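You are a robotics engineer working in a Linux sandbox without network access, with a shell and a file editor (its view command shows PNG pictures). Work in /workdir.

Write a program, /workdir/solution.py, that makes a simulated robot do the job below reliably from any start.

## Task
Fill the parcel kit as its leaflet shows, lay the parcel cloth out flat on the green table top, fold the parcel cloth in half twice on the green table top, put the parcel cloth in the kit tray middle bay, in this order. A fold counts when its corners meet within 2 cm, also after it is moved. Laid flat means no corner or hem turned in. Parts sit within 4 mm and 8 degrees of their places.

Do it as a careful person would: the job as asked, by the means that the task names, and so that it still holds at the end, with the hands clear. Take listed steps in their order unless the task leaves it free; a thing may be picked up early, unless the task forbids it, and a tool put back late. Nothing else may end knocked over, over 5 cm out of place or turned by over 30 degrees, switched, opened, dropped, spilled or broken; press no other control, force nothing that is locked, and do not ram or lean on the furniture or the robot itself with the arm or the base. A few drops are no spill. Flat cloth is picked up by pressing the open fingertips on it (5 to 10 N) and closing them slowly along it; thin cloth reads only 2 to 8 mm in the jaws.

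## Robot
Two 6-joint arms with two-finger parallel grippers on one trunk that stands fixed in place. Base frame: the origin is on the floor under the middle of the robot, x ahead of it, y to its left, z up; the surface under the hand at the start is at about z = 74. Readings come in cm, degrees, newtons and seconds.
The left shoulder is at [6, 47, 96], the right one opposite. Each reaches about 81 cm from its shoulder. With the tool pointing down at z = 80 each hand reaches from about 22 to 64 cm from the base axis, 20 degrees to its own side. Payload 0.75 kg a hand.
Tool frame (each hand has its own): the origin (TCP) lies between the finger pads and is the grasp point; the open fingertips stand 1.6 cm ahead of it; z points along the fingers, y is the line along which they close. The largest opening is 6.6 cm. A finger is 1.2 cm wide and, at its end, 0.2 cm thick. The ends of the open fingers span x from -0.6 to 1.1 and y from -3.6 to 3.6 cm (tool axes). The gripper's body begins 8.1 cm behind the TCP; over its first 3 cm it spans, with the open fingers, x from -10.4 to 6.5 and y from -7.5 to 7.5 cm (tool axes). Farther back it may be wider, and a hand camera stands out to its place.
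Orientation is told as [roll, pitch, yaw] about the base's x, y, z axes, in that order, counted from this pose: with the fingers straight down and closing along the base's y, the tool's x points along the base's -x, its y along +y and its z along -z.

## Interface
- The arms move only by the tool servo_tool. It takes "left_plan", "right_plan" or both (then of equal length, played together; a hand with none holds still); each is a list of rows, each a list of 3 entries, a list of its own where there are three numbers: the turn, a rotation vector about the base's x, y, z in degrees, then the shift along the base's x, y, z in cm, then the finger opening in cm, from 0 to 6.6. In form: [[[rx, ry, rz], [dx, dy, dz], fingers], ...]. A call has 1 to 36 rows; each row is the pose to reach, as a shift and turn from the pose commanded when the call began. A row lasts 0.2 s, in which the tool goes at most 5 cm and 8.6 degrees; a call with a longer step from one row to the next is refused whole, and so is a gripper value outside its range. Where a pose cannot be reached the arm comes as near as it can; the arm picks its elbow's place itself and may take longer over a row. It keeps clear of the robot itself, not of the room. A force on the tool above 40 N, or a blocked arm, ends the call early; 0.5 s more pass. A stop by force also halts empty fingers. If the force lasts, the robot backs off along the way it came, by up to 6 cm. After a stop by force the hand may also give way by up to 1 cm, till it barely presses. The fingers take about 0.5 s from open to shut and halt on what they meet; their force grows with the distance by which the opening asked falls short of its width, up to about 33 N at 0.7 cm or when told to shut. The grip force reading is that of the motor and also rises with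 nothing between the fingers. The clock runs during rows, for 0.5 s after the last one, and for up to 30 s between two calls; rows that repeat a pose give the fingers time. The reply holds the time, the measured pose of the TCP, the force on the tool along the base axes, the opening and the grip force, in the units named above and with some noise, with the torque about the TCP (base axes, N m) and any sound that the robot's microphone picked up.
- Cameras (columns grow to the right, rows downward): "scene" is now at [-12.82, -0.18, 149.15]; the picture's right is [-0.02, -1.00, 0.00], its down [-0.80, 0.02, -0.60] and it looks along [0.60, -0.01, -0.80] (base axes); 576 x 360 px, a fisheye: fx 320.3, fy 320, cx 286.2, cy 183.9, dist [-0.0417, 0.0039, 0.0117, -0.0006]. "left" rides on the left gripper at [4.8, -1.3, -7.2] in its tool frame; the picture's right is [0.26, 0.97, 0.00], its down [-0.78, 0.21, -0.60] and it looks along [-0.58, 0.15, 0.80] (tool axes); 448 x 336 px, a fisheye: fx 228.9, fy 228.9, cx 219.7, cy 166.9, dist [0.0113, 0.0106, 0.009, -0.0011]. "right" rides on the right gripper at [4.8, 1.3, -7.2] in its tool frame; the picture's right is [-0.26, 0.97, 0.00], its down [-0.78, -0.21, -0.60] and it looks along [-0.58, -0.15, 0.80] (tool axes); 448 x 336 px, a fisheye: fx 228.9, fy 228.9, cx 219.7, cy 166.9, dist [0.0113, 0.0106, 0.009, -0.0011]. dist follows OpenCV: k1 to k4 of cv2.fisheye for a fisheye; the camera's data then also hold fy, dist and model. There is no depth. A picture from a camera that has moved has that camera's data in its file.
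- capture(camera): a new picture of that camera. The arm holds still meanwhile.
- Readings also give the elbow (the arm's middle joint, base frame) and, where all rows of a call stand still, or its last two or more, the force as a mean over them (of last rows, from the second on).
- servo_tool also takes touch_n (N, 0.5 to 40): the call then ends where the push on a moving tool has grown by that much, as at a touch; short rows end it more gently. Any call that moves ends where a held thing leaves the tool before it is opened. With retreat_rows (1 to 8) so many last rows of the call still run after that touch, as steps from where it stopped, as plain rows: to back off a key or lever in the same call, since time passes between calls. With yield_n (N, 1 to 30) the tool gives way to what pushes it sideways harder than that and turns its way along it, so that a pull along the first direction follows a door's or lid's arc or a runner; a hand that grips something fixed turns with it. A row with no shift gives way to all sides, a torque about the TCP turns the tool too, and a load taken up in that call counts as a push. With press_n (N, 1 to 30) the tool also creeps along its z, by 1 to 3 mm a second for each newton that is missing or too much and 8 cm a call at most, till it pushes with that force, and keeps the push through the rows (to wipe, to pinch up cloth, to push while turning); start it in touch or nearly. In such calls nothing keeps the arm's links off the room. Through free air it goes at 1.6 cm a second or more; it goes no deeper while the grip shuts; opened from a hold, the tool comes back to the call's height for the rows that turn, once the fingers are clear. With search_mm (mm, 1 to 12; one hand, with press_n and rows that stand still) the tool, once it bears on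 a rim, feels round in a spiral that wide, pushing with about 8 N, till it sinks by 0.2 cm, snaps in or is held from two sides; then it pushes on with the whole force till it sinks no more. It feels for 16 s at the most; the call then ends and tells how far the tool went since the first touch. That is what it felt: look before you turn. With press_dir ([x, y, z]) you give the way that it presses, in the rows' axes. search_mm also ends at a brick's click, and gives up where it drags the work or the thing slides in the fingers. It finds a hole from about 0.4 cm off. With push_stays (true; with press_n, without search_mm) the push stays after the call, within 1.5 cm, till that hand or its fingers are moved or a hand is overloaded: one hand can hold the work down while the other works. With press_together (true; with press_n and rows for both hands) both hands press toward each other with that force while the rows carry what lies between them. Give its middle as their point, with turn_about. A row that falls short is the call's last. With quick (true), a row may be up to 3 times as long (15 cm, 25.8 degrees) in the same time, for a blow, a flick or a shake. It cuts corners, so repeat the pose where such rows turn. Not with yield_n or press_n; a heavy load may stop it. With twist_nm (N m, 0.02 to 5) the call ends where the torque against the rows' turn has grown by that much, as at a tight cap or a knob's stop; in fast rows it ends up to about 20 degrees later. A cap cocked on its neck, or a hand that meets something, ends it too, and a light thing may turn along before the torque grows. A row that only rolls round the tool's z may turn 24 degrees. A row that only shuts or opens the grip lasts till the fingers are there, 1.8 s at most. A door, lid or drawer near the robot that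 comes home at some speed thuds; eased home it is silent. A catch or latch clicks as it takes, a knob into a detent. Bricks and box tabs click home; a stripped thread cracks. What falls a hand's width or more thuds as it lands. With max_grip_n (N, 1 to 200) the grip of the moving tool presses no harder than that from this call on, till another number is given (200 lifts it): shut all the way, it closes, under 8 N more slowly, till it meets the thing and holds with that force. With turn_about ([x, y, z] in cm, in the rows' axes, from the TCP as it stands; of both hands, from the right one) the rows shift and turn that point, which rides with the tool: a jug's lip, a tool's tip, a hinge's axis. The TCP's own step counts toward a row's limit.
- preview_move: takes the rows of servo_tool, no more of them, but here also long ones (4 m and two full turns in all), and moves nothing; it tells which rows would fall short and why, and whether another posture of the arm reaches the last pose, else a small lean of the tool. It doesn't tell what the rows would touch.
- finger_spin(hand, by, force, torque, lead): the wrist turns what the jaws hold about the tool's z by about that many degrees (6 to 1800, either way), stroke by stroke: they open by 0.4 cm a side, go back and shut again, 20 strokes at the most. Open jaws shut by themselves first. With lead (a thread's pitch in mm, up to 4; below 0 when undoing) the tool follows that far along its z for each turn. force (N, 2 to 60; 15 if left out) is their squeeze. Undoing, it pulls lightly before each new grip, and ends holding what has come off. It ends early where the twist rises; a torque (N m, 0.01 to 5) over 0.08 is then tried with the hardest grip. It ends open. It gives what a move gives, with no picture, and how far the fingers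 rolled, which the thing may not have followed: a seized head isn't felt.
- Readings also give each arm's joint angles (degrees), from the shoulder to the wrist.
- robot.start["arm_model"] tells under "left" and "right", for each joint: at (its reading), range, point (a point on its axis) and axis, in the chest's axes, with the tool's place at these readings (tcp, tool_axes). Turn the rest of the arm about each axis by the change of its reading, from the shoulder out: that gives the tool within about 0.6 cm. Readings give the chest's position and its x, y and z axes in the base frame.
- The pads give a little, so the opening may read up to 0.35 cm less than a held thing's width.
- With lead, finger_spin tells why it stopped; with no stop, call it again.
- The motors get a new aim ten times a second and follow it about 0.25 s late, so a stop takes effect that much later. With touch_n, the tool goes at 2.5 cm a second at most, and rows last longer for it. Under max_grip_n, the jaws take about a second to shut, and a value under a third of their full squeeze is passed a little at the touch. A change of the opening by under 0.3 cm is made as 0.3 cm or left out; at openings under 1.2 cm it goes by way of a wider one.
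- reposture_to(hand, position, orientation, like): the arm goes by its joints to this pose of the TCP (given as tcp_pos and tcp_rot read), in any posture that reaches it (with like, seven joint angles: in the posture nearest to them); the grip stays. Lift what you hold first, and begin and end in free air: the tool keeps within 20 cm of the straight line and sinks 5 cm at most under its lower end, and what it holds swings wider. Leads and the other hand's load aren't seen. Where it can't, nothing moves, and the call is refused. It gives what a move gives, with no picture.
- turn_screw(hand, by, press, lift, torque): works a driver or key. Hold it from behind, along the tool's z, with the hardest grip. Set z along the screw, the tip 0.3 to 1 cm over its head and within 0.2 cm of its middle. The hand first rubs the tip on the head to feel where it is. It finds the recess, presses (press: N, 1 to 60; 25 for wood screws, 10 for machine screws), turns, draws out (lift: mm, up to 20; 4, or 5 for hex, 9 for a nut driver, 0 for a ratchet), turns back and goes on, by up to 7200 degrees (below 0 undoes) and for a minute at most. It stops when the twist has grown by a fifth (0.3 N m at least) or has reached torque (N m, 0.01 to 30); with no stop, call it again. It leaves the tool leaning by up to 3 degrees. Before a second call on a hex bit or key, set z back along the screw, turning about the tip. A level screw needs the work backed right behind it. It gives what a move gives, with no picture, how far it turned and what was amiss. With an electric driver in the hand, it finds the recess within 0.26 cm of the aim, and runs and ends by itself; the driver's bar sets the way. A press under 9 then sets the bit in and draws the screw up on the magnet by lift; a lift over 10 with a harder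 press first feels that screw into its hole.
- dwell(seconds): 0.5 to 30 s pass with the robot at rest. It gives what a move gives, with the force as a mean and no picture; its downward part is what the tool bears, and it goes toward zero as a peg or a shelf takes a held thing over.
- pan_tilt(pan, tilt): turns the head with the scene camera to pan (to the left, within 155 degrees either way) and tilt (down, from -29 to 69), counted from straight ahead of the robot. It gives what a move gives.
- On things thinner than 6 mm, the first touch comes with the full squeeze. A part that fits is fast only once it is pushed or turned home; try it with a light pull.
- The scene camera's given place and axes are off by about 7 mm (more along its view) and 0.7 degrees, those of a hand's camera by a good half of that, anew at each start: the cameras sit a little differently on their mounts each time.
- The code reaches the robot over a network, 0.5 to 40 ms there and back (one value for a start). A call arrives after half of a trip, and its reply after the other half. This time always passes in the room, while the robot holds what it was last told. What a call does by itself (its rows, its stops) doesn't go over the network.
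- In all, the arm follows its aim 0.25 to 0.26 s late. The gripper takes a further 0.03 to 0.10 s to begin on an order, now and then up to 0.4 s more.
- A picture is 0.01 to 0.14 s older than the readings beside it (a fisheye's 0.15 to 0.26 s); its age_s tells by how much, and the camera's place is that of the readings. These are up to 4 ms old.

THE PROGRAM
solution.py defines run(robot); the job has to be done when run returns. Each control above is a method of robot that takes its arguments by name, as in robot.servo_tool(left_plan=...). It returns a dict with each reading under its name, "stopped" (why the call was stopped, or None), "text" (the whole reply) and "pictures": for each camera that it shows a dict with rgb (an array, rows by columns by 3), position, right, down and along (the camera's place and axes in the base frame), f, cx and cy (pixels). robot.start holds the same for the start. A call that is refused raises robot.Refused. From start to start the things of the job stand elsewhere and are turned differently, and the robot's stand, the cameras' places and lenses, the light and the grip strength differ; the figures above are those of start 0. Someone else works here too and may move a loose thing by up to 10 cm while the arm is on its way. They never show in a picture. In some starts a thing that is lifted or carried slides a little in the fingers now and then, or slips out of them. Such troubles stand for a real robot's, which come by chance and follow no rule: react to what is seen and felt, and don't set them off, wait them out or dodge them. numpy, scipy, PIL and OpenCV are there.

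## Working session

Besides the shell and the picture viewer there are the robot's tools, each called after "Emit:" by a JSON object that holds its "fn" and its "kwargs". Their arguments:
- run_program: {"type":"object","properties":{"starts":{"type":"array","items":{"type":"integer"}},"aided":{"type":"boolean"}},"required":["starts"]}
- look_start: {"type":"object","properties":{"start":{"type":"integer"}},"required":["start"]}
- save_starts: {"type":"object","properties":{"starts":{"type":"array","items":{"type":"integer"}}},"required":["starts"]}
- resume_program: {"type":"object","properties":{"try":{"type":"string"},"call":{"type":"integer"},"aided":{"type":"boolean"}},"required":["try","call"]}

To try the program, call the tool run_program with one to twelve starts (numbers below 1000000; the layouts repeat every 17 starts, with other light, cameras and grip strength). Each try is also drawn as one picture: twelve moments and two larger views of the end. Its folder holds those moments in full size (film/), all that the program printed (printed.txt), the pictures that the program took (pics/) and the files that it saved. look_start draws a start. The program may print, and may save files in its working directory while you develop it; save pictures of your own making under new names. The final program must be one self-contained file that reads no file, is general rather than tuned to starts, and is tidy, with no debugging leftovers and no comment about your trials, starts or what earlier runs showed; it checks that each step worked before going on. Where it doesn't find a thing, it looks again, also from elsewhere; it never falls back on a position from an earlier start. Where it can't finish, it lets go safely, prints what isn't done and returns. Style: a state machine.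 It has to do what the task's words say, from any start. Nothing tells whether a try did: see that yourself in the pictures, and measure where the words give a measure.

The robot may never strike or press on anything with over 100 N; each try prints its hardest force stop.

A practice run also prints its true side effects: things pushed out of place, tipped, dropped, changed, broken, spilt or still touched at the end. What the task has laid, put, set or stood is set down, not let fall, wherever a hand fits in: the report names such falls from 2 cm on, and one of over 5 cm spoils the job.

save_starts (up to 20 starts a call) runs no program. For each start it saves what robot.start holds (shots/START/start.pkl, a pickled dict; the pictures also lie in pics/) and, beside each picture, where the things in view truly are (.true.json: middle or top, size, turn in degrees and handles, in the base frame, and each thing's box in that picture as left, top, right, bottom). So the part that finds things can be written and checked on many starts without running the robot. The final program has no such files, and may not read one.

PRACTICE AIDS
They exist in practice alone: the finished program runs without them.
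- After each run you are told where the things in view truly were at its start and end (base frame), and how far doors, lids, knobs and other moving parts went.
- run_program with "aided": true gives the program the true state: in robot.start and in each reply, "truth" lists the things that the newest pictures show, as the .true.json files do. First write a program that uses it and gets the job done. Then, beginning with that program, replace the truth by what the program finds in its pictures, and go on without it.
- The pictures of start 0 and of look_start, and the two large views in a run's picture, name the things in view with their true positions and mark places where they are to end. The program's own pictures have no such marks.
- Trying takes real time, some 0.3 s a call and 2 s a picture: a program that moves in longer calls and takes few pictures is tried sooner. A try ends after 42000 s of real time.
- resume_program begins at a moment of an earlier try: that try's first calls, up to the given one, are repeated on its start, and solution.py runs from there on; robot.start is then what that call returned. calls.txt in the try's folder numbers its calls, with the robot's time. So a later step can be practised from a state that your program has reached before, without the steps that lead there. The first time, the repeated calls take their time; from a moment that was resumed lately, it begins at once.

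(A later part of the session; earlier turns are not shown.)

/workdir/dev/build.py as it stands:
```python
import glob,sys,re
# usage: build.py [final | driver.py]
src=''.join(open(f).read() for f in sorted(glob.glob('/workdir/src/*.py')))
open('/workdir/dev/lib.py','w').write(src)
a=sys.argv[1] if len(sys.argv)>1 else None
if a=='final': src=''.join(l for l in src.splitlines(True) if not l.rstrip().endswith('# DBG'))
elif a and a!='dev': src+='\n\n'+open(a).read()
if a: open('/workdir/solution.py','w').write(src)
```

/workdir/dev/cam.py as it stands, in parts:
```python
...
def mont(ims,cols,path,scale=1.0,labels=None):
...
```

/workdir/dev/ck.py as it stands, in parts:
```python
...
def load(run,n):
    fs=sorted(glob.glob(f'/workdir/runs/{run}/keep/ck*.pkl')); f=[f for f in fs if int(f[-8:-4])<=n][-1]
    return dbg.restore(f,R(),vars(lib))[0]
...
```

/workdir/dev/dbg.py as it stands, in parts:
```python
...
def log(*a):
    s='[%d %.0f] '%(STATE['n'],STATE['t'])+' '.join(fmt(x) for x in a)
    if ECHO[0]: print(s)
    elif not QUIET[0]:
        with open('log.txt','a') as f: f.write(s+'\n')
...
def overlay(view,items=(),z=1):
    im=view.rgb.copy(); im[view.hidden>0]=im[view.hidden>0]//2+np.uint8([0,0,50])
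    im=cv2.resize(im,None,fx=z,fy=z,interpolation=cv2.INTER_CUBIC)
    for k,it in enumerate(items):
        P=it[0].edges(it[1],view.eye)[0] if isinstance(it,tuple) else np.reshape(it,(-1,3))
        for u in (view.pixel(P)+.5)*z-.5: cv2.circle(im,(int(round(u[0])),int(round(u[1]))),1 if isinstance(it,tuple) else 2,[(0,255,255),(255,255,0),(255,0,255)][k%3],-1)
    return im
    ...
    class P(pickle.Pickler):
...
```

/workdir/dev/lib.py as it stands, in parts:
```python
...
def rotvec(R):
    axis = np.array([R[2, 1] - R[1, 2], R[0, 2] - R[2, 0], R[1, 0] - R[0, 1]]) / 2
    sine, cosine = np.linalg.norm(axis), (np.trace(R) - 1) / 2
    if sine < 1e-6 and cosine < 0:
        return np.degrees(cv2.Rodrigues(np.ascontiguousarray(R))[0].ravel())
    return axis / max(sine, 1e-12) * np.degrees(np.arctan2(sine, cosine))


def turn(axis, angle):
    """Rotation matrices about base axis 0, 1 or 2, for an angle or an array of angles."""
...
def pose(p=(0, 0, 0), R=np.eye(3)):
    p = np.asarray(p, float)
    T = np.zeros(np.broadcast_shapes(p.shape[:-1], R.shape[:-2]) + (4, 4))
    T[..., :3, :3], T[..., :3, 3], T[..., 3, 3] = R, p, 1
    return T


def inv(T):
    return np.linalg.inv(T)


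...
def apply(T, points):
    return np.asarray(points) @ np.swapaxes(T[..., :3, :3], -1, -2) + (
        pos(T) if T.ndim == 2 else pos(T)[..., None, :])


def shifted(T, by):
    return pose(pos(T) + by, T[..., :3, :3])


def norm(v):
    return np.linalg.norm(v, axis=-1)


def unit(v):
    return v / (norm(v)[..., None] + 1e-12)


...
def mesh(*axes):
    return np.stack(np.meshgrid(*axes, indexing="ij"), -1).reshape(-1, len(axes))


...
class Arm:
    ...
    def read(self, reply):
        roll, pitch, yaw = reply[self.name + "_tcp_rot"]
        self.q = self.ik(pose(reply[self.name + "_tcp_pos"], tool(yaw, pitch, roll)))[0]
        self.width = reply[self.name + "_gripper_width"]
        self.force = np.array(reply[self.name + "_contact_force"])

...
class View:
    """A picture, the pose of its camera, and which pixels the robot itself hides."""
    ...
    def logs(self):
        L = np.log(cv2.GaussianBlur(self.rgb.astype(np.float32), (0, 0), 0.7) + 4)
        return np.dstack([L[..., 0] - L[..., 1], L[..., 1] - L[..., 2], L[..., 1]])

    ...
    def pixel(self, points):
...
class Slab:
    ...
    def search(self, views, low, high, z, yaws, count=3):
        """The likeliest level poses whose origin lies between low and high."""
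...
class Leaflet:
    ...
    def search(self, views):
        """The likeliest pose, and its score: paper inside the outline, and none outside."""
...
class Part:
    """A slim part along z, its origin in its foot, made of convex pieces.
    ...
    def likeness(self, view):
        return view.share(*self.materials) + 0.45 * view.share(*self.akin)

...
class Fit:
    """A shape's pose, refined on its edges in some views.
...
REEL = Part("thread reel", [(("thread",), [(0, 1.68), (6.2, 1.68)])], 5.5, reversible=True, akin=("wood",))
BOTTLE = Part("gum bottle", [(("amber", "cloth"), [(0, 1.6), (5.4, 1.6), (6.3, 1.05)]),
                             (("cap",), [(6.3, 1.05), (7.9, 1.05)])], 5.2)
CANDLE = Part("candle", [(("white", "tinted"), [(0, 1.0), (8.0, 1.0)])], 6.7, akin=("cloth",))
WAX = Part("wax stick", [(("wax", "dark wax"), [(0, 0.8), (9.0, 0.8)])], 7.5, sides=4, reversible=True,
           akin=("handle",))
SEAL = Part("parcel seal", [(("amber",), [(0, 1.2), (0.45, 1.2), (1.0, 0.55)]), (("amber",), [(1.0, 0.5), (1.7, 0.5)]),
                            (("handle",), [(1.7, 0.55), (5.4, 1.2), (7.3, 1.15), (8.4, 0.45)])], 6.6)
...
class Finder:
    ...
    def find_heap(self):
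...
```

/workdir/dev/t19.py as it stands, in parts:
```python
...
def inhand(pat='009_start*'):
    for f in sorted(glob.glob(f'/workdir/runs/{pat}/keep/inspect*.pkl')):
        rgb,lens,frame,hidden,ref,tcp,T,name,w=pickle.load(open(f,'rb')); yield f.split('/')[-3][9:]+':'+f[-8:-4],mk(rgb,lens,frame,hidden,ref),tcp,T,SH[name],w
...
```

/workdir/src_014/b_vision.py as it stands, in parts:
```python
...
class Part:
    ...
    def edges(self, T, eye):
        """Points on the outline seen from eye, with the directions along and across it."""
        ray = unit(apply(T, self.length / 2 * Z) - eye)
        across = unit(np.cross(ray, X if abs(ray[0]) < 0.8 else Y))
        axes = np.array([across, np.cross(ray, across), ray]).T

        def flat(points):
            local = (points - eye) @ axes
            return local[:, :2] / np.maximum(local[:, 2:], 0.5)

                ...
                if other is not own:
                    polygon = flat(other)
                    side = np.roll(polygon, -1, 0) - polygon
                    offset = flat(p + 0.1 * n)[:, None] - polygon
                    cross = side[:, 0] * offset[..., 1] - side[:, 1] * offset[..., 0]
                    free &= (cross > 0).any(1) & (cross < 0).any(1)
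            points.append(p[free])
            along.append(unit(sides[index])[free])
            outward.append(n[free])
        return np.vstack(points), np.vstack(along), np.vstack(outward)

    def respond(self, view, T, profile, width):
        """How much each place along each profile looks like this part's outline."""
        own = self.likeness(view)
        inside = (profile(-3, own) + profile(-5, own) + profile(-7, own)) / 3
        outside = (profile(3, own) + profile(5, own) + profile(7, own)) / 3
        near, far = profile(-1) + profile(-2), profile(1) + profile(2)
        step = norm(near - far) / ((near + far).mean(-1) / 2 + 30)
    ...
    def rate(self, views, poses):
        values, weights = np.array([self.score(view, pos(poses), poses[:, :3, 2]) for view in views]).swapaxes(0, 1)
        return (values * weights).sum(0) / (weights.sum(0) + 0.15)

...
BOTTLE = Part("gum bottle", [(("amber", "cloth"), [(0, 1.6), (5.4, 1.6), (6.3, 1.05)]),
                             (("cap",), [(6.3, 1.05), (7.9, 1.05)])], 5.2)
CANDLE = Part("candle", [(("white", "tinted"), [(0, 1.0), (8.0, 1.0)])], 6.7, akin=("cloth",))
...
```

View /workdir/pics/a.png

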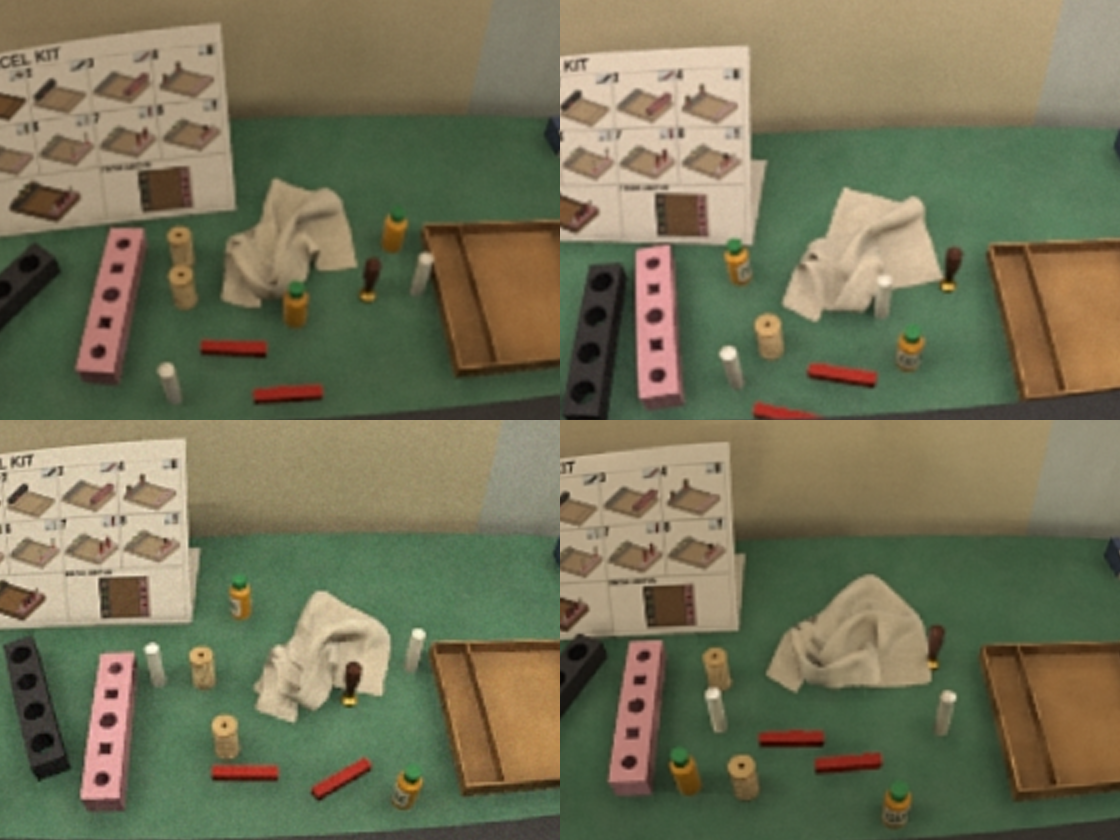

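```bash
cd /workdir && cat > /tmp/a3.py <<'E'
import sys; sys.path.insert(0,'/workdir/dev')
from ck import *
import os
for d in sorted(glob.glob('runs/014_*')):
    run=os.path.basename(d); job=load(run,45); f=job.finder; h=f.cloth.shape
    xy=h.chart.xy[h.gaps<0]; a=(xy.min(0),xy.max(0))
    f.find_heap(); h=f.cloth.shape; xy=h.chart.xy[h.gaps<0]
    print(run,*a,'| again',xy.min(0),xy.max(0),'top',f.low,f.high, 'offs',job.rig.left.offsets[1].round(1),job.rig.right.offsets[1].round(1))
E
python3 /tmp/a3.py; cat > /tmp/a4.py <<'E'
import sys; sys.path.insert(0,'/workdir/dev')
from ck import *
import os
def mk(mats,akin): return Part("gum bottle", [(mats, [(0, 1.6), (5.4, 1.6), (6.3, 1.05)]),(("cap",), [(6.3, 1.05), (7.9, 1.05)])], 5.2,akin=akin)
S=[mk(("amber","cloth"),()),mk(("amber","cloth"),("white","tinted")),mk(("amber","cloth","white","tinted"),()),mk(("amber","cloth","white","tinted"),("thread","wood"))]
tot=[]
for fn in sorted(glob.glob('runs/014_*/keep/inspect*.pkl')):
    rgb,lens,frame,hidden,ref,tcp,T,name,w=pickle.load(open(fn,'rb'))
    if name!='gum bottle': continue
    v=View(dict(zip(("f","fy","cx","cy","dist"),lens),rgb=rgb),frame,ref); v.hidden=hidden
    fs=[Fit([v],s,T,(0.7,4,0.01,0.25,0.08,0.5),(8,5,3,2),tcp) for s in S]; tot.append([f.quality for f in fs])
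    if fs[0].quality<0.55: print(fn[9:],[(f.count,round(f.quality,2)) for f in fs])
print(len(tot),np.mean(tot,0),np.percentile(tot,10,axis=0))
E
python3 /tmp/a4.py
```

```text
014_start17 [ 22. -84.] [ 78.5 -51. ] | again [ 35.   -13.36] [62.   17.64] top [ 18.5  -67.36] [75. 66.] offs -0.3 0.0
014_start18 [22.  52.5] [78.5 69.5] | again [ 40.86 -20.6 ] [66.36  0.4 ] top [ 20.36 -76.6 ] [75.   57.08] offs 0.2 -0.4
014_start19 [ 22. -84.] [ 78.5 -57.5] | again [ 39.   -13.65] [64.    8.35] top [ 18.5  -71.65] [75.  61.7] offs -0.1 0.3
014_start20 [22. 44.] [78.5 69.5] | again [ 36.5 -25. ] [64.5  0. ] top [ 18.5 -80. ] [75.   51.14] offs -0.1 -0.1
014_start21 [22. 45.] [78.5 69.5] | again [ 43.2 -31.5] [ 69.2 -10.5] top [ 19.7 -80. ] [75.   46.52] offs 0.2 0.3
014_start22 [22. 39.] [78.5 69.5] | again [ 37.5 -18. ] [63.  2.] top [ 18.5 -80. ] [75.   51.47] offs -0.3 1.1
014_start24 [ 22. -84.] [ 78.5 -58. ] | again [ 38.5  -18.48] [65.    5.52] top [ 18.5  -71.98] [75.   61.04] offs -0.3 0.8
014_start25 [22.5 49.5] [78.5 69.5] | again [ 41.54 -18.42] [67.54  6.58] top [ 19.04 -77.92] [75.   55.76] offs -0.0 0.6
014_start26 [22.  46.5] [78.5 69.5] | again [ 39.7  -15.76] [64.7   4.24] top [ 19.7  -77.26] [75.   56.75] offs 0.0 0.4
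014_start28 [22. 51.] [78.5 69.5] | again [ 36.5  -19.43] [61.    3.07] top [ 18.5  -76.93] [75.   56.42] offs -0.4 -0.5
014_start29 [22. 54.] [78.5 69.5] | again [ 46.2  -20.09] [70.7   4.91] top [ 19.7  -77.59] [75.   56.09] offs 0.4 0.2
014_start31 [22.5 47.5] [78.5 69.5] | again [22.5 47.5] [78.5 69.5] top [ 18.5 -80. ] [75. 66.] offs -0.4 0.2
start19/keep/inspect0171.pkl [(33, 0.42), (41, 0.55), (44, 0.59), (48, 0.65)]
start21/keep/inspect0150.pkl [(29, 0.41), (43, 0.6), (35, 0.49), (40, 0.59)]
start21/keep/inspect0152.pkl [(30, 0.47), (36, 0.55), (36, 0.55), (43, 0.66)]
start22/keep/inspect0173.pkl [(40, 0.53), (33, 0.46), (37, 0.51), (44, 0.61)]
start24/keep/inspect0181.pkl [(35, 0.49), (44, 0.61), (42, 0.58), (40, 0.55)]
start28/keep/inspect0173.pkl [(35, 0.5), (48, 0.71), (51, 0.74), (51, 0.73)]
start28/keep/inspect0175.pkl [(37, 0.54), (40, 0.56), (41, 0.6), (35, 0.49)]
start28/keep/inspect0186.pkl [(26, 0.39), (30, 0.43), (29, 0.41), (34, 0.54)]
start28/keep/inspect0188.pkl [(29, 0.54), (32, 0.56), (31, 0.54), (28, 0.51)]
start28/keep/inspect0195.pkl [(22, 0.41), (23, 0.46), (31, 0.62), (30, 0.61)]
start28/keep/inspect0203.pkl [(20, 0.33), (19, 0.3), (20, 0.31), (11, 0.21)]
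start31/keep/inspect0199.pkl [(28, 0.38), (32, 0.45), (24, 0.33), (31, 0.46)]
52 [0.6  0.62 0.63 0.63] [0.42 0.55 0.52 0.52]
```

```bash
cd /workdir && for s in 19 22 24 29 31; do echo "== $s"; awk '/STATE inspect/{exit} {print}' runs/014_start$s/log.txt > /tmp/l.txt; for n in $(grep -n RETRY /tmp/l.txt | cut -d: -f1 | head -3); do sed -n "$((n>7?n-7:1)),${n}p" /tmp/l.txt | grep -v "STATE\|track" | cut -c1-190; echo; done; done
```

```text
== 19
[105 226] inspect thread reel ((18 0.64 [ 0.04  0.03 -0.02] [0.03 0.01 0.  ]) (29 0.45 [ 1.05 -0.06  0.17] [0.75 9.51 0.13]))
[105 226]    held False mine-true [0.59 0.42 0.01] true [33.5, 12.0, 81.7] yaw -100.0 tilt 1
[107 231] inspect thread reel ((14 0.50 [ 0.04  0.02 -0.01] [ 0.01 -0.    0.  ]) (24 0.53 [1.01 0.05 0.26] [0.   9.34 0.  ]))
[107 231]    held False mine-true [1.02 0.42 0.03] true [42.9, -25.2, 84.7] yaw -114.0 tilt 0
[107 231] host 0 0.00 [0. 0. 0.] [0. 0. 0.] mine-true [1.07 0.61 0.  ] true [33.9, -25.6, 76.4] yaw -90.0 tilt 0
[107 231] slab black foam block 0 0.00 P(34.97 -24.99 78.40|x -179.1|z 0.000 0.000 1.000)
[107 231] RETRY the black foam block is not where it was

== 22
[2 2] RETRY a move was stopped: the arm fell short

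[271 519] lower [ 0.32 -0.29  0.84] [-4.2  1.1 21.1] 1.52
[273 522] inspect wax stick ((36 0.45 [-0.25  0.08 -0.01] [-0.55 -1.15  0.  ]) (51 0.65 [-0.47  0.03  0.76] [-0.98 -1.82  0.  ]))
[273 522]    held True mine-true [ 0.92  0.07 -2.37] true [28.3, -60.8, 87.6] yaw 90.0 tilt 1
[273 522] host 110 0.77 [ 0.03 -0.04  0.01] [ 0.17  0.22 -0.26] mine-true [ 0.58 -0.35  0.  ] true [33.2, -60.7, 76.4] yaw 89.0 tilt 0
[276 526] lower [ 0.02 -0.02  0.07] [0.  0.4 2.1] 1.52
[277 528] lower [ 0.06 -0.08  0.05] [-0.4  0.3  3.8] 1.56
[280 530] shows wax stick 0.00 0.19
[280 530] RETRY the wax stick is not seen in its place

== 24
[66 143] shows True P(33.77 -25.56 78.40|x -179.5|z 0.000 0.000 1.000) P(34.03 -25.57 78.40|x 0.2|z 0.000 0.000 1.000)
[66 143] seated black foam block mine-true [-0.03 -0.06  0.  ] true [33.8, -25.5, 76.4] yaw 90.0 tilt 0
[66 143] plan pink foam block P(34.39 24.86 78.00|x -0.7|z 0.000 0.000 1.000) 6.70 left (P(38.39 24.81 77.95|x 179.3|z -0.574 0.007 -0.819) pass on)
[69 152] slab pink foam block 109 0.74 P(34.49 24.86 78.09|x -0.5|z -0.002 -0.002 1.000)
[69 152] spot pink foam block P(34.49 24.86 78.00|x -0.5|z 0.000 0.000 1.000) [ 0.1  -0.01  0.  ] mine-true [ 0.29 -0.24  0.  ] true [34.2, 25.1, 76.0] yaw -90.0 tilt 0 grasp P(38.39 24.81 7
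[71 157] grip pink foam block 4.33 5.20 [-2.8  2.7  2.6]
[72 159] RETRY a move was stopped: stopped in row 6 (left hand): the held thing left the tool; the commanded pose is now the measured one

[69 152] slab pink foam block 109 0.74 P(34.49 24.86 78.09|x -0.5|z -0.002 -0.002 1.000)
[69 152] spot pink foam block P(34.49 24.86 78.00|x -0.5|z 0.000 0.000 1.000) [ 0.1  -0.01  0.  ] mine-true [ 0.29 -0.24  0.  ] true [34.2, 25.1, 76.0] yaw -90.0 tilt 0 grasp P(38.39 24.81 7
[71 157] grip pink foam block 4.33 5.20 [-2.8  2.7  2.6]
[72 159] RETRY a move was stopped: stopped in row 6 (left hand): the held thing left the tool; the commanded pose is now the measured one
[75 165] slab kit tray 117 0.40 P(32.90 -37.78 77.68|x 0.2|z 0.006 -0.004 1.000)
[76 169] RETRY the pink foam block has left the fingers

[183 378] inspect gum bottle ((39 0.58 [-0.    0.09 -0.04] [-0.15  0.44  0.  ]) (44 0.70 [ 0.02  0.11 -0.18] [ 0.14 -0.41  0.  ]))
[183 378]    held False mine-true [ 0.15 -0.12 -0.2 ] true [36.3, -25.7, 85.4] yaw -104.0 tilt 0
[183 378] host 33 0.56 [ 0.15 -0.2  -0.05] [0.01 0.2  0.19] mine-true [-0.13 -0.02  0.  ] true [33.7, -25.7, 76.4] yaw 90.0 tilt 0
[189 384] lower [0.07 0.02 0.08] [0.9 1.  1.8] 3.04
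[190 386] lower [0.05 0.05 0.11] [1.  0.4 2.2] 3.04
[193 389] shows gum bottle 0.18 0.56
[193 389] RETRY the gum bottle is not seen in its place

== 29
[287 560] lower [-0.06  0.01 -0.04] [ 0.8 -0.1  2.5] 2.30
[288 562] lower [0.06 0.01 0.38] [-1.6  0.9 11.5] 2.30
[290 565] inspect parcel seal ((30 0.57 [ 0.17 -0.04 -0.04] [ 0.14  1.03 -0.  ]) (37 0.69 [ 0.25 -0.03 -0.04] [ 0.11  1.82 -0.  ]))
[290 565]    held False mine-true [-0.25 -0.28  0.38] true [38.6, -55.5, 85.3] yaw -25.0 tilt 2
[290 565] host 40 0.68 [ 0.02 -0.02  0.08] [-0.04  0.05  0.16] mine-true [-0.19 -0.28  0.  ] true [38.5, -55.5, 76.4] yaw -90.0 tilt 0
[295 571] lower [-0.14  0.02  0.05] [1.8 0.4 2.5] 2.30
[296 573] lower [-0.06  0.02  0.39] [-4.   1.5 10.1] 2.30
[296 573] RETRY the parcel seal does not go in

[329 627] lower [0.05 0.02 0.39] [-1.3  0.1 12.6] 2.30
[331 630] inspect parcel seal ((38 0.72 [ 0.08 -0.02 -0.03] [ 0.08  0.8  -0.  ]) (37 0.70 [ 0.12 -0.02 -0.02] [ 0.07  1.27 -0.  ]))
[331 630]    held False mine-true [-0.29 -0.29  0.44] true [38.7, -55.5, 85.2] yaw -26.0 tilt 1
[331 630] host 39 0.66 [-0.04  0.01  0.11] [-0.04  0.03  0.01] mine-true [-0.14 -0.32  0.  ] true [38.5, -55.5, 76.4] yaw -90.0 tilt 0
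[333 632] learn: outlier right [-0.12  0.04  0.49  0.34 -0.66 -0.12]
[335 635] lower [-0.11 -0.09  0.06] [0.9 0.2 3.4] 2.30
[336 637] lower [-0.   -0.13  0.38] [-1.1  0.3 11. ] 2.30
[336 637] RETRY the parcel seal does not go in

== 31
[30 51] slab pink foam block 175 0.79 P(39.66 19.91 78.07|x -3.3|z -0.004 -0.005 1.000)
[32 67] learn: outlier left [-0.02  2.9  -5.21 -0.01  2.45  0.52]
[33 67] slab kit tray 236 0.72 P(38.94 -42.99 76.17|x -0.1|z -0.001 -0.015 1.000)
[35 70] slab kit tray 233 0.69 P(39.00 -43.43 76.92|x -0.2|z -0.000 -0.004 1.000)
[35 70] calibration [[-2.69 -0.37  0.23  7.07  1.56 -1.28 -0.14 -0.03 -0.04  0.3   0.03 -0.63]
 [ 0.41  0.25 -0.13 -0.75  0.72 -0.89 -0.27 -0.17 -0.14 -0.   -0.28 -0.38]] [-0.36  0.14 -0.04  0.49  0.9   0.52] [ 4.8  3.5  1.4  6.4  1.7  0.6  1.6  1.3  1.9  6.1  1.8  9.5  1.5  1.5  3.5 
[35 70] marks P(38.73 -42.96 77.00|x 0.2|z 0.000 0.000 1.000) P(33.36 39.08 78.00|x 72.1|z 0.000 0.000 1.000) P(39.62 19.96 78.00|x -3.2|z 0.000 0.000 1.000)
[35 70] RETRY the left camera's sightings do not agree

[300 571] inspect wax stick ((43 0.57 [ 0.17 -0.06 -0.01] [ 0.32  0.68 -0.  ]) (40 0.54 [ 0.31 -0.04 -0.46] [ 0.21  2.72 -0.  ]))
[300 571]    held False mine-true [-0.16  0.1  -2.56] true [43.3, -55.7, 88.3] yaw 90.0 tilt 172
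[300 571] host 115 0.72 [ 0.   -0.04  0.13] [ 0.17  0.24 -0.  ] mine-true [-0.23  0.04  0.  ] true [38.7, -55.6, 76.4] yaw 90.0 tilt 0
[302 573] learn: outlier right [-0.07 -0.23  0.12  0.14  0.43 -0.24]
[306 578] lower [ 0.13 -0.05 -0.08] [ 0.6 -0.1  1.5] 1.53
[307 580] lower [ 0.16 -0.02  0.16] [0.1 0.5 7.8] 1.53
[310 584] shows wax stick -0.17 0.09
[310 584] RETRY the wax stick is not seen in its place
```

```bash
cd /workdir && python3 - <<'E'
import sys,glob; sys.path.insert(0,'dev')
from cam import *
fs=[]
for r,ps in (('22',('0273_inspect','0280_shows','028[2-9]_shows')),('31',('0300_inspect','0310_shows','031[2-9]_shows'))):
    fs+=[sorted(glob.glob(f'runs/014_start{r}/dbg/{p}*'))[0] for p in ps]
mont([np.array(Image.open(f).convert('RGB')) for f in fs],3,'pics/a.png',0.45,[f[9:] for f in fs])
E
grep -n "wax" runs/014_start31/log.txt | grep -v survey | sed -n 8,24p | cut -c1-200; sed -n '/^\[28[0-9] /p' runs/014_start22/log.txt | cut -c1-160 | head -8;  sed -n '/^\[26[0-9] /p' runs/014_start22/log.txt | cut -c1-200 | head -12
```

```text
260:[270 523] inspect wax stick ((40 0.70 [0.09 0.1  0.03] [-0.47 -0.11  0.  ]) (39 0.74 [0.13 0.12 0.11] [-1.01 -1.37  0.  ]))
265:[274 530] plan wax stick P(30.00 -13.50 74.00|x 150.0|z 0.000 0.000 1.000) 0.44 right (P(29.83 -13.40 81.80|x -30.0|z 0.000 0.000 -1.000) seat)
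266:[276 535] track wax stick 0.54 ((0.77 (30.00 -13.10) 1.00))
267:[276 535] spot wax stick P(30.07 -13.32 74.00|x 146.1|z 0.000 0.000 1.000) [ 0.07  0.18 -0.  ] mine-true [-0.33 -0.02 -0.  ] true [30.4, -13.3, 78.5] yaw 149.0 tilt 180 grasp P(29.83 -13.40 81.80|
268:[278 540] grip wax stick 1.53 1.60 [-3.2 -1.9  2.1]
269:[280 541] inspect wax stick ((25 0.46 [-0.03 -0.06 -0.  ] [ 0.37  0.06 -0.  ]) (45 0.62 [-0.53 -0.33  1.7 ] [ 2.85 -4.63 -0.2 ]))
272:[282 548] inspect wax stick ((41 0.55 [0.05 0.01 0.01] [0.05 0.27 0.  ]) (48 0.63 [-0.01 -0.02  0.27] [-0.34  1.08  0.  ]))
277:[291 559] inspect wax stick ((30 0.40 [ 0.13 -0.05  0.  ] [ 0.35  0.59 -0.  ]) (47 0.62 [ 0.7   0.12 -0.35] [-1.32  6.69 -0.01]))
282:[300 571] inspect wax stick ((43 0.57 [ 0.17 -0.06 -0.01] [ 0.32  0.68 -0.  ]) (40 0.54 [ 0.31 -0.04 -0.46] [ 0.21  2.72 -0.  ]))
288:[310 584] shows wax stick -0.17 0.09
289:[310 584] RETRY the wax stick is not seen in its place
292:[312 585] shows wax stick -0.19 0.37
293:[314 588] shows wax stick 0.05 0.02
297:[316 594] plan wax stick P(43.62 -52.27 75.20|x 85.8|z 0.006 1.000 0.000) 10.36 right (P(43.66 -45.24 76.59|x 89.6|z -0.004 -0.574 -0.819) set down)
298:[318 601] track wax stick 0.76 ((0.74 (43.40 -52.70) 0.00))
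299:[318 601] spot wax stick P(43.61 -52.03 75.20|x 125.0|z 0.001 1.000 0.000) [-0.01  0.25 -0.  ] mine-true [-0.18  0.07 -0.  ] true [43.8, -47.6, 75.2] yaw -101.0 tilt 90 grasp P(43.66 -45.24 76.59|
300:[320 605] grip wax stick 1.53 1.60 [0.4 1.  2. ]
[280 530] shows wax stick 0.00 0.19
[280 530] RETRY the wax stick is not seen in its place
[280 530] STATE recover CHECKPOINT 280 23.75 -60.89 530.40
[282 532] shows wax stick -0.00 0.33
[284 535] shows wax stick 0.14 0.17
[286 541] slab kit tray 126 0.35 P(33.70 -47.98 77.36|x -0.5|z 0.001 0.014 1.000)
[286 541] survey ((wax stick 0.74 (23.20 -56.30)) (wax stick 0.64 (46.10 -69.90)) (wax stick 0.53 (44.60 -68.60)) (wax stick 0.51 (24.50 -55.00)) (wax stick 0.5
[286 541] STATE take CHECKPOINT 286 23.75 -57.11 541.00
[261 502] grip wax stick 1.52 1.60 [1.9 0.9 3.9]
[263 503] inspect wax stick ((23 0.39 [-0.08 -0.   -0.  ] [ 0.16 -0.04  0.  ]) (40 0.61 [-0.07 -0.09  1.5 ] [0.09 2.79 0.  ]))
[263 503]    held True mine-true [ 0.12  0.36 -0.56] true [29.1, -2.1, 82.5] yaw 150.0 tilt 2
[263 503] STATE seat CHECKPOINT 263 23.75 -2.48 503.40
[265 511] inspect wax stick ((34 0.45 [0.11 0.03 0.03] [-0.03 -0.    0.  ]) (49 0.66 [-0.11 -0.06  0.09] [ 0.38 -1.42  0.01]))
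[265 511]    held True mine-true [ 0.91 -0.09 -0.5 ] true [28.6, -60.8, 85.9] yaw 90.0 tilt 1
[265 511] host 116 0.81 [-0.14 -0.08 -0.08] [ 0.22  0.17 -0.06] mine-true [ 0.71 -0.26  0.  ] true [33.2, -60.7, 76.4] yaw 89.0 tilt 0
```

View /workdir/pics/a.png

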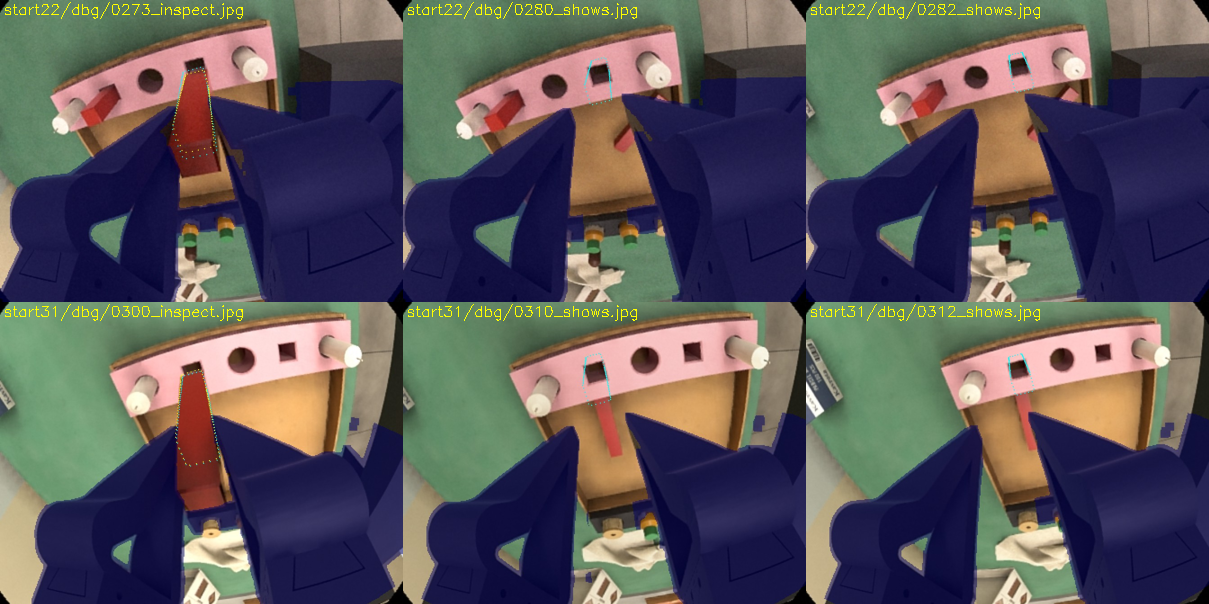

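```bash
cd /workdir && cat > dev/t24.py <<'E'
# in-hand benchmark: collects dev/inhand.pkl from the runs given
import sys,re,os; sys.path.insert(0,'/workdir/dev')
from ck import *
out=[]
for d in sorted(f for p in sys.argv[1:] for f in glob.glob(f'/workdir/runs/{p}_*')):
    run=os.path.basename(d); L=open(d+'/log.txt').read()
    try: load(run,60)
    except Exception as e: print(run,e); continue
    m=re.search(r'BIAS \d+ (\S+) \[\s*(\S+)\s+(\S+)\s*\]',L)
    # bias from the survey lines
    A=[];B=[]
    for mm in re.finditer(r'^\[\d+ \d+\] (thread reel|gum bottle|candle|wax stick|parcel seal) P.*mine-true \[\s*(\S+)\s+(\S+)\s+\S+\s*\] true \[(\S+), (\S+),',L,re.M):
        e=np.array([float(mm[2]),float(mm[3])]); t=np.array([float(mm[4]),float(mm[5])])
        if norm(e)<2.5: A.append(t);B.append(t+e)
    A,B=np.array(A),np.array(B); a,b=A-A.mean(0),B-B.mean(0)
    R=turn(2,np.degrees(np.arctan2((a[:,0]*b[:,1]-a[:,1]*b[:,0]).sum(),(a*b).sum()))); bias=pose(np.r_[B.mean(0),0]-R@np.r_[A.mean(0),0],R)
    for mm in re.finditer(r'^\[(\d+) \d+\]    held (\w+) mine-true \[([^\]]*)\] true \[([^\]]*)\] yaw (\S+) tilt (\S+)',L,re.M):
        fn=d+'/keep/inspect%04d.pkl'%int(mm[1])
        if not os.path.exists(fn): continue
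        p=pickle.load(open(fn,'rb'))
        if 'foam' in p[7]: continue
        c=np.array(eval(mm[4])); out.append(dict(run=run,n=int(mm[1]),fn=fn,name=p[7],true=apply(bias,c),tilt=float(mm[6]),old=c+np.array(mm[3].split(),float),tcp=p[5],T=p[6]))
pickle.dump(out,open('/workdir/dev/inhand.pkl','wb')); print(len(out))
for name in ('thread reel','gum bottle','candle','wax stick','parcel seal'):
    E=np.array([(o['old']-o['true'])@o['tcp'][:3,:3] for o in out if o['name']==name])
    print(name,len(E),'mean',E.mean(0),'p50',np.median(np.abs(E),0),'p90',np.percentile(np.abs(E),90,axis=0),'max',np.abs(E).max(0))
sh={s.name:s for s in (REEL,BOTTLE,CANDLE,WAX,SEAL)}
for o in out:
    nom=(apply(o['T'],sh[o['name']].length/2*Z)-o['true'])@o['tcp'][:3,:3]; e=(o['old']-o['true'])@o['tcp'][:3,:3]
    if norm(nom[[0,2]])>0.6 or norm(e[[0,2]])>0.55: print(o['run'][4:],o['n'],o['name'],'prior',nom,'old',e,'tilt',o['tilt'],'prior tilt %.0f'%np.degrees(np.arccos(o['T'][2,2])))
E
python3 dev/t24.py 014
```

```text
315
thread reel 82 mean [-0.12 -0.01  0.  ] p50 [0.07 0.06 0.06] p90 [0.32 0.15 0.22] max [1.72 0.5  0.73]
gum bottle 52 mean [-0.06 -0.    0.01] p50 [0.07 0.07 0.05] p90 [0.25 0.21 0.17] max [0.6  0.35 1.87]
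candle 56 mean [-0.05  0.04  0.12] p50 [0.08 0.06 0.14] p90 [0.28 0.21 0.27] max [0.5  0.51 0.37]
wax stick 83 mean [-0.09 -0.05  0.27] p50 [0.15 0.09 0.14] p90 [0.35 0.28 1.06] max [1.22 0.42 3.  ]
parcel seal 42 mean [ 0.01 -0.05 -0.38] p50 [0.08 0.06 0.4 ] p90 [0.17 0.15 0.48] max [0.32 0.34 0.58]
start17 269 wax stick prior [-0.24 -0.19 -0.07] old [-0.4  -0.21  0.56] tilt 179.0 prior tilt 1
start17 286 wax stick prior [-0.27 -0.07 -0.02] old [-0.31 -0.28 -1.05] tilt 179.0 prior tilt 0
start20 287 parcel seal prior [ 0.02  0.02 -0.57] old [ 0.07  0.04 -0.58] tilt 2.0 prior tilt 1
start22 231 wax stick prior [ 0.14 -0.18 -0.04] old [-0.16 -0.33  2.82] tilt 178.0 prior tilt 0
start22 233 wax stick prior [ 0.13 -0.38  3.  ] old [ 0.11 -0.39  3.  ] tilt 179.0 prior tilt 0
start22 249 wax stick prior [ 0.18 -0.14  0.14] old [ 1.22  0.25 -1.19] tilt 90.0 prior tilt 90
start22 252 wax stick prior [ 0.74  0.09 -1.07] old [ 0.76  0.1  -1.07] tilt 2.0 prior tilt 1
start22 263 wax stick prior [ 0.03 -0.2  -0.96] old [-0.25 -0.29  0.56] tilt 2.0 prior tilt 1
start22 273 wax stick prior [ 0.27 -0.38  1.61] old [-0.05 -0.42  2.37] tilt 1.0 prior tilt 0
start24 285 wax stick prior [-0.57  0.    0.32] old [-0.54  0.03  0.32] tilt 179.0 prior tilt 0
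start26 122 thread reel prior [-0.14  0.13 -0.05] old [-0.52  0.13 -0.73] tilt 0.0 prior tilt 0
start26 124 thread reel prior [-0.47  0.04 -0.69] old [-0.47  0.07 -0.69] tilt 14.0 prior tilt 1
start26 129 thread reel prior [-1.57 -0.02  0.78] old [-0.38  0.01 -0.27] tilt 29.0 prior tilt 1
start26 180 thread reel prior [-1.39 -0.5   0.53] old [-1.38 -0.5   0.53] tilt 112.0 prior tilt 90
start26 183 thread reel prior [-1.73 -0.4   0.49] old [-1.72 -0.4   0.5 ] tilt 156.0 prior tilt 0
start28 186 gum bottle prior [-0.2   0.01  0.09] old [-0.6  -0.07  0.07] tilt 3.0 prior tilt 1
start28 203 gum bottle prior [0.15 0.06 1.87] old [0.15 0.07 1.87] tilt 22.0 prior tilt 0
start29 311 parcel seal prior [-0.08 -0.1   0.03] old [ 0.17 -0.04 -0.54] tilt 1.0 prior tilt 0
start31 280 wax stick prior [-0.03 -0.1   0.02] old [-0.19 -0.22  1.75] tilt 180.0 prior tilt 1
start31 282 wax stick prior [-0.22 -0.06  1.75] old [-0.19 -0.05  1.76] tilt 175.0 prior tilt 0
start31 291 wax stick prior [-0.4  -0.03  2.27] old [-0.23 -0.02  1.9 ] tilt 171.0 prior tilt 0
start31 300 wax stick prior [-0.14 -0.06  2.56] old [-0.02 -0.1   2.56] tilt 172.0 prior tilt 0
```

```bash
cd /workdir && cat > /tmp/a5.py <<'E'
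import sys; sys.path.insert(0,'/workdir/dev')
from ck import *
D=pickle.load(open('dev/inhand.pkl','rb')); ims=[]
for r,n in (('22',231),('31',280),('17',286),('22',249),('22',263),('29',311)):
    o=next(o for o in D if o['run'].endswith(r) and o['n']==n)
    rgb,lens,frame,hidden,ref,tcp,T,name,w=pickle.load(open(o['fn'],'rb'))
    v=View(dict(zip(("f","fy","cx","cy","dist"),lens),rgb=rgb),frame,ref); v.hidden=hidden; sh=WAX if 'wax' in name else SEAL
    Tt=shifted(T,(o['true']-apply(T,sh.length/2*Z))*(0,0,1))
    a=dbg.overlay(v,[(sh,Tt)],2)[60:560,280:620]; b=cv2.resize(np.uint8(np.dstack([sh.likeness(v).clip(0,1)*255]*3)),None,fx=2,fy=2)[60:560,280:620]
    ims.append(np.hstack([a,b]))
    c=v.logs()-v.reference; p=v.pixel(apply(Tt,np.array([[0,0,sh.length]])))[0].astype(int); print(r,n,'top colour',c[p[1],p[0]])
mont(ims,3,'/workdir/pics/a.png',0.65)
E
python3 /tmp/a5.py
```

```text
22 231 top colour [ 0.59 -0.22 -0.32]
31 280 top colour [ 1.8  -0.05 -2.51]
17 286 top colour [ 1.21 -0.08 -1.53]
22 249 top colour [ 1.27 -0.2  -1.37]
22 263 top colour [ 1.43 -0.06 -1.8 ]
29 311 top colour [ 0.69 -0.   -1.05]
```

View /workdir/pics/a.png

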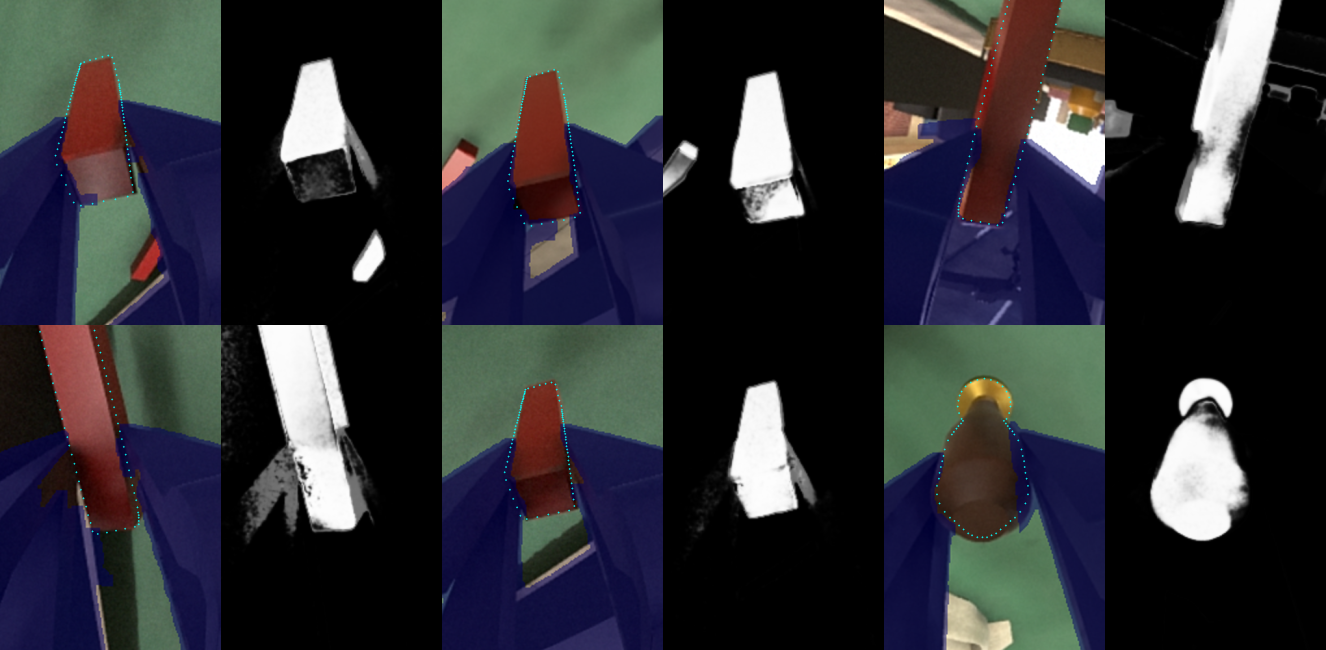

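```bash
cd /workdir && python3 - <<'E'
import re
p='src/b_vision.py'; s=open(p).read()
s=s.replace('''            outward.append(n[free])
        return np.vstack(points)''','''            outward.append(n[free])
        for end, side in itertools.product((0, 1), (X, Y, -X, -Y) * (self.sides == 4)):
            middle = apply(T, self.radius * side + end * self.length * Z)
            normal, line = T[:3, :3] @ side, T[:3, :3] @ np.cross(Z, side)
            if min(unit(eye - middle) @ normal, unit(eye - middle) @ T[:3, 2] * (2 * end - 1)) > 0.2:
                points.append(middle + np.linspace(-0.8, 0.8, 7)[:, None] * self.radius * line)
                along.append([line] * 7)
                outward.append([normal] * 7)
        return np.vstack(points)''')
s=s.replace('''                             (("cap",), [(6.3, 1.05), (7.9, 1.05)])], 5.2)''','''                             (("cap",), [(6.3, 1.05), (7.9, 1.05)])], 5.2, akin=("white", "tinted"))''')
s=s.replace('"""Points on the outline seen from eye, with the directions along and across it."""','"""Points on the outline and on square ends as seen from eye, with the directions along and across them."""')
open(p,'w').write(s)
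E
python3 dev/build.py >/dev/null; cat > dev/t25.py <<'E'
# in-hand benchmark: candidate fits for each sample -> dev/inhand_fits.pkl
import sys; sys.path.insert(0,'/workdir/dev')
from ck import *
from multiprocessing import Pool
D=pickle.load(open('/workdir/dev/inhand.pkl','rb')); SH={s.name:s for s in (REEL,BOTTLE,CANDLE,WAX,SEAL)}
# the pose as gripped: the first prior of each hold
last=None
for o in D:
    h=inv(o['tcp'])@o['T']
    if last is None or last['run']!=o['run'] or last['name']!=o['name'] or o['n']-last['n']>12 or (o['n']-last['n']>4 and o['true'][2]<83.5 and abs(o['true'][1]-last['true'][1])<1.5 and o['true'][1]>-22): first=h
    o['first']=first; last=o
def one(o):
    cv2.setNumThreads(1)
    rgb,lens,frame,hidden,ref,tcp,T,name,w=pickle.load(open(o['fn'],'rb')); shape=SH[name]
    view=View(dict(zip(("f","fy","cx","cy","dist"),lens),rgb=rgb),frame,ref); view.hidden=hidden; taken=inv(tcp)@T
    x,z,tilt=mesh(np.linspace(-1.2,1.2,9),np.linspace(-3,2,15),np.linspace(-36,36,19)).T
    poses=tcp@pose(np.c_[x,0*x,z],turn(1,tilt))@taken
    scores=shape.rate([view],poses)-0.02*(np.abs(x)+np.abs(z)+np.abs(tilt)/15); starts=[T]
    for _ in range(4):
        k=scores.argmax(); starts.append(poses[k]); scores[(np.abs(z-z[k])<0.8)&(np.abs(tilt-tilt[k])<9)]=-9
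    fits=[Fit([view],shape,T,(0.5,0.7,0.01,0.1,0.06,0.05),(5,3,2),tcp,1.0)]+[Fit([view],shape,s,(0.7,4,0.01,0.25,0.08,0.5),(8,5,3,2),tcp) for s in starts]
    mid=lambda T: apply(T,shape.length/2*Z)
    return [dict(count=f.count,q=f.quality,c=shape.rate([view],f.T[None])[0],move=(mid(f.T)-mid(T))@tcp[:3,:3],turn=rotvec(f.T[:3,:3]@T[:3,:3].T)@tcp[:3,:3],err=(mid(f.T)-o['true'])@tcp[:3,:3],terr=np.degrees(np.arccos(min(1,abs(f.T[2,2]))))-min(o['tilt'],180-o['tilt'])) for f in fits]
with Pool(2) as p: F=p.map(one,D)
pickle.dump((D,F),open('/workdir/dev/inhand_fits.pkl','wb'))
E
time python3 dev/t25.py; cat > /tmp/a6.py <<'E'
import pickle,numpy as np
np.set_printoptions(suppress=True,precision=2,linewidth=200)
D,F=pickle.load(open('/workdir/dev/inhand_fits.pkl','rb'))
def bad(f,o): return np.hypot(f['err'][0],(f['err'][2]+0.38*(o['name']=='parcel seal'))/1.5)>0.45 or abs(f['terr'])>5
for wc in (0,0.3,0.6,1):
  for pm in (0,0.03,0.06):
    row=[]
    for margin in (0.05,0.1,0.15,0.2):
        n=0
        for o,fs in zip(D,F):
            val=lambda f: f['q']+wc*f['c']-pm*(np.linalg.norm(f['move'])+abs(f['turn'][1])/10)
            s=max(fs[1:],key=val); f=s if val(s)>val(fs[0])+margin else fs[0]; n+=bad(f,o)
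        row.append(n)
    print(wc,pm,row)
print('oracle',sum(all(bad(f,o) for f in fs) for o,fs in zip(D,F)),'firm',sum(bad(fs[0],o) for o,fs in zip(D,F)))
E
python3 /tmp/a6.py
```

```text
0 0 [np.int64(29), np.int64(29), np.int64(29), np.int64(25)]
0 0.03 [np.int64(25), np.int64(24), np.int64(22), np.int64(24)]
0 0.06 [np.int64(23), np.int64(22), np.int64(20), np.int64(24)]
0.3 0 [np.int64(31), np.int64(28), np.int64(27), np.int64(24)]
0.3 0.03 [np.int64(28), np.int64(26), np.int64(24), np.int64(21)]
0.3 0.06 [np.int64(26), np.int64(23), np.int64(19), np.int64(23)]
0.6 0 [np.int64(39), np.int64(32), np.int64(26), np.int64(26)]
0.6 0.03 [np.int64(28), np.int64(28), np.int64(24), np.int64(24)]
0.6 0.06 [np.int64(27), np.int64(23), np.int64(23), np.int64(23)]
1 0 [np.int64(47), np.int64(40), np.int64(32), np.int64(24)]
1 0.03 [np.int64(36), np.int64(28), np.int64(25), np.int64(24)]
1 0.06 [np.int64(27), np.int64(25), np.int64(22), np.int64(21)]
oracle 9 firm 21
real	0m26.271s
user	0m47.566s
sys	0m3.272s
```

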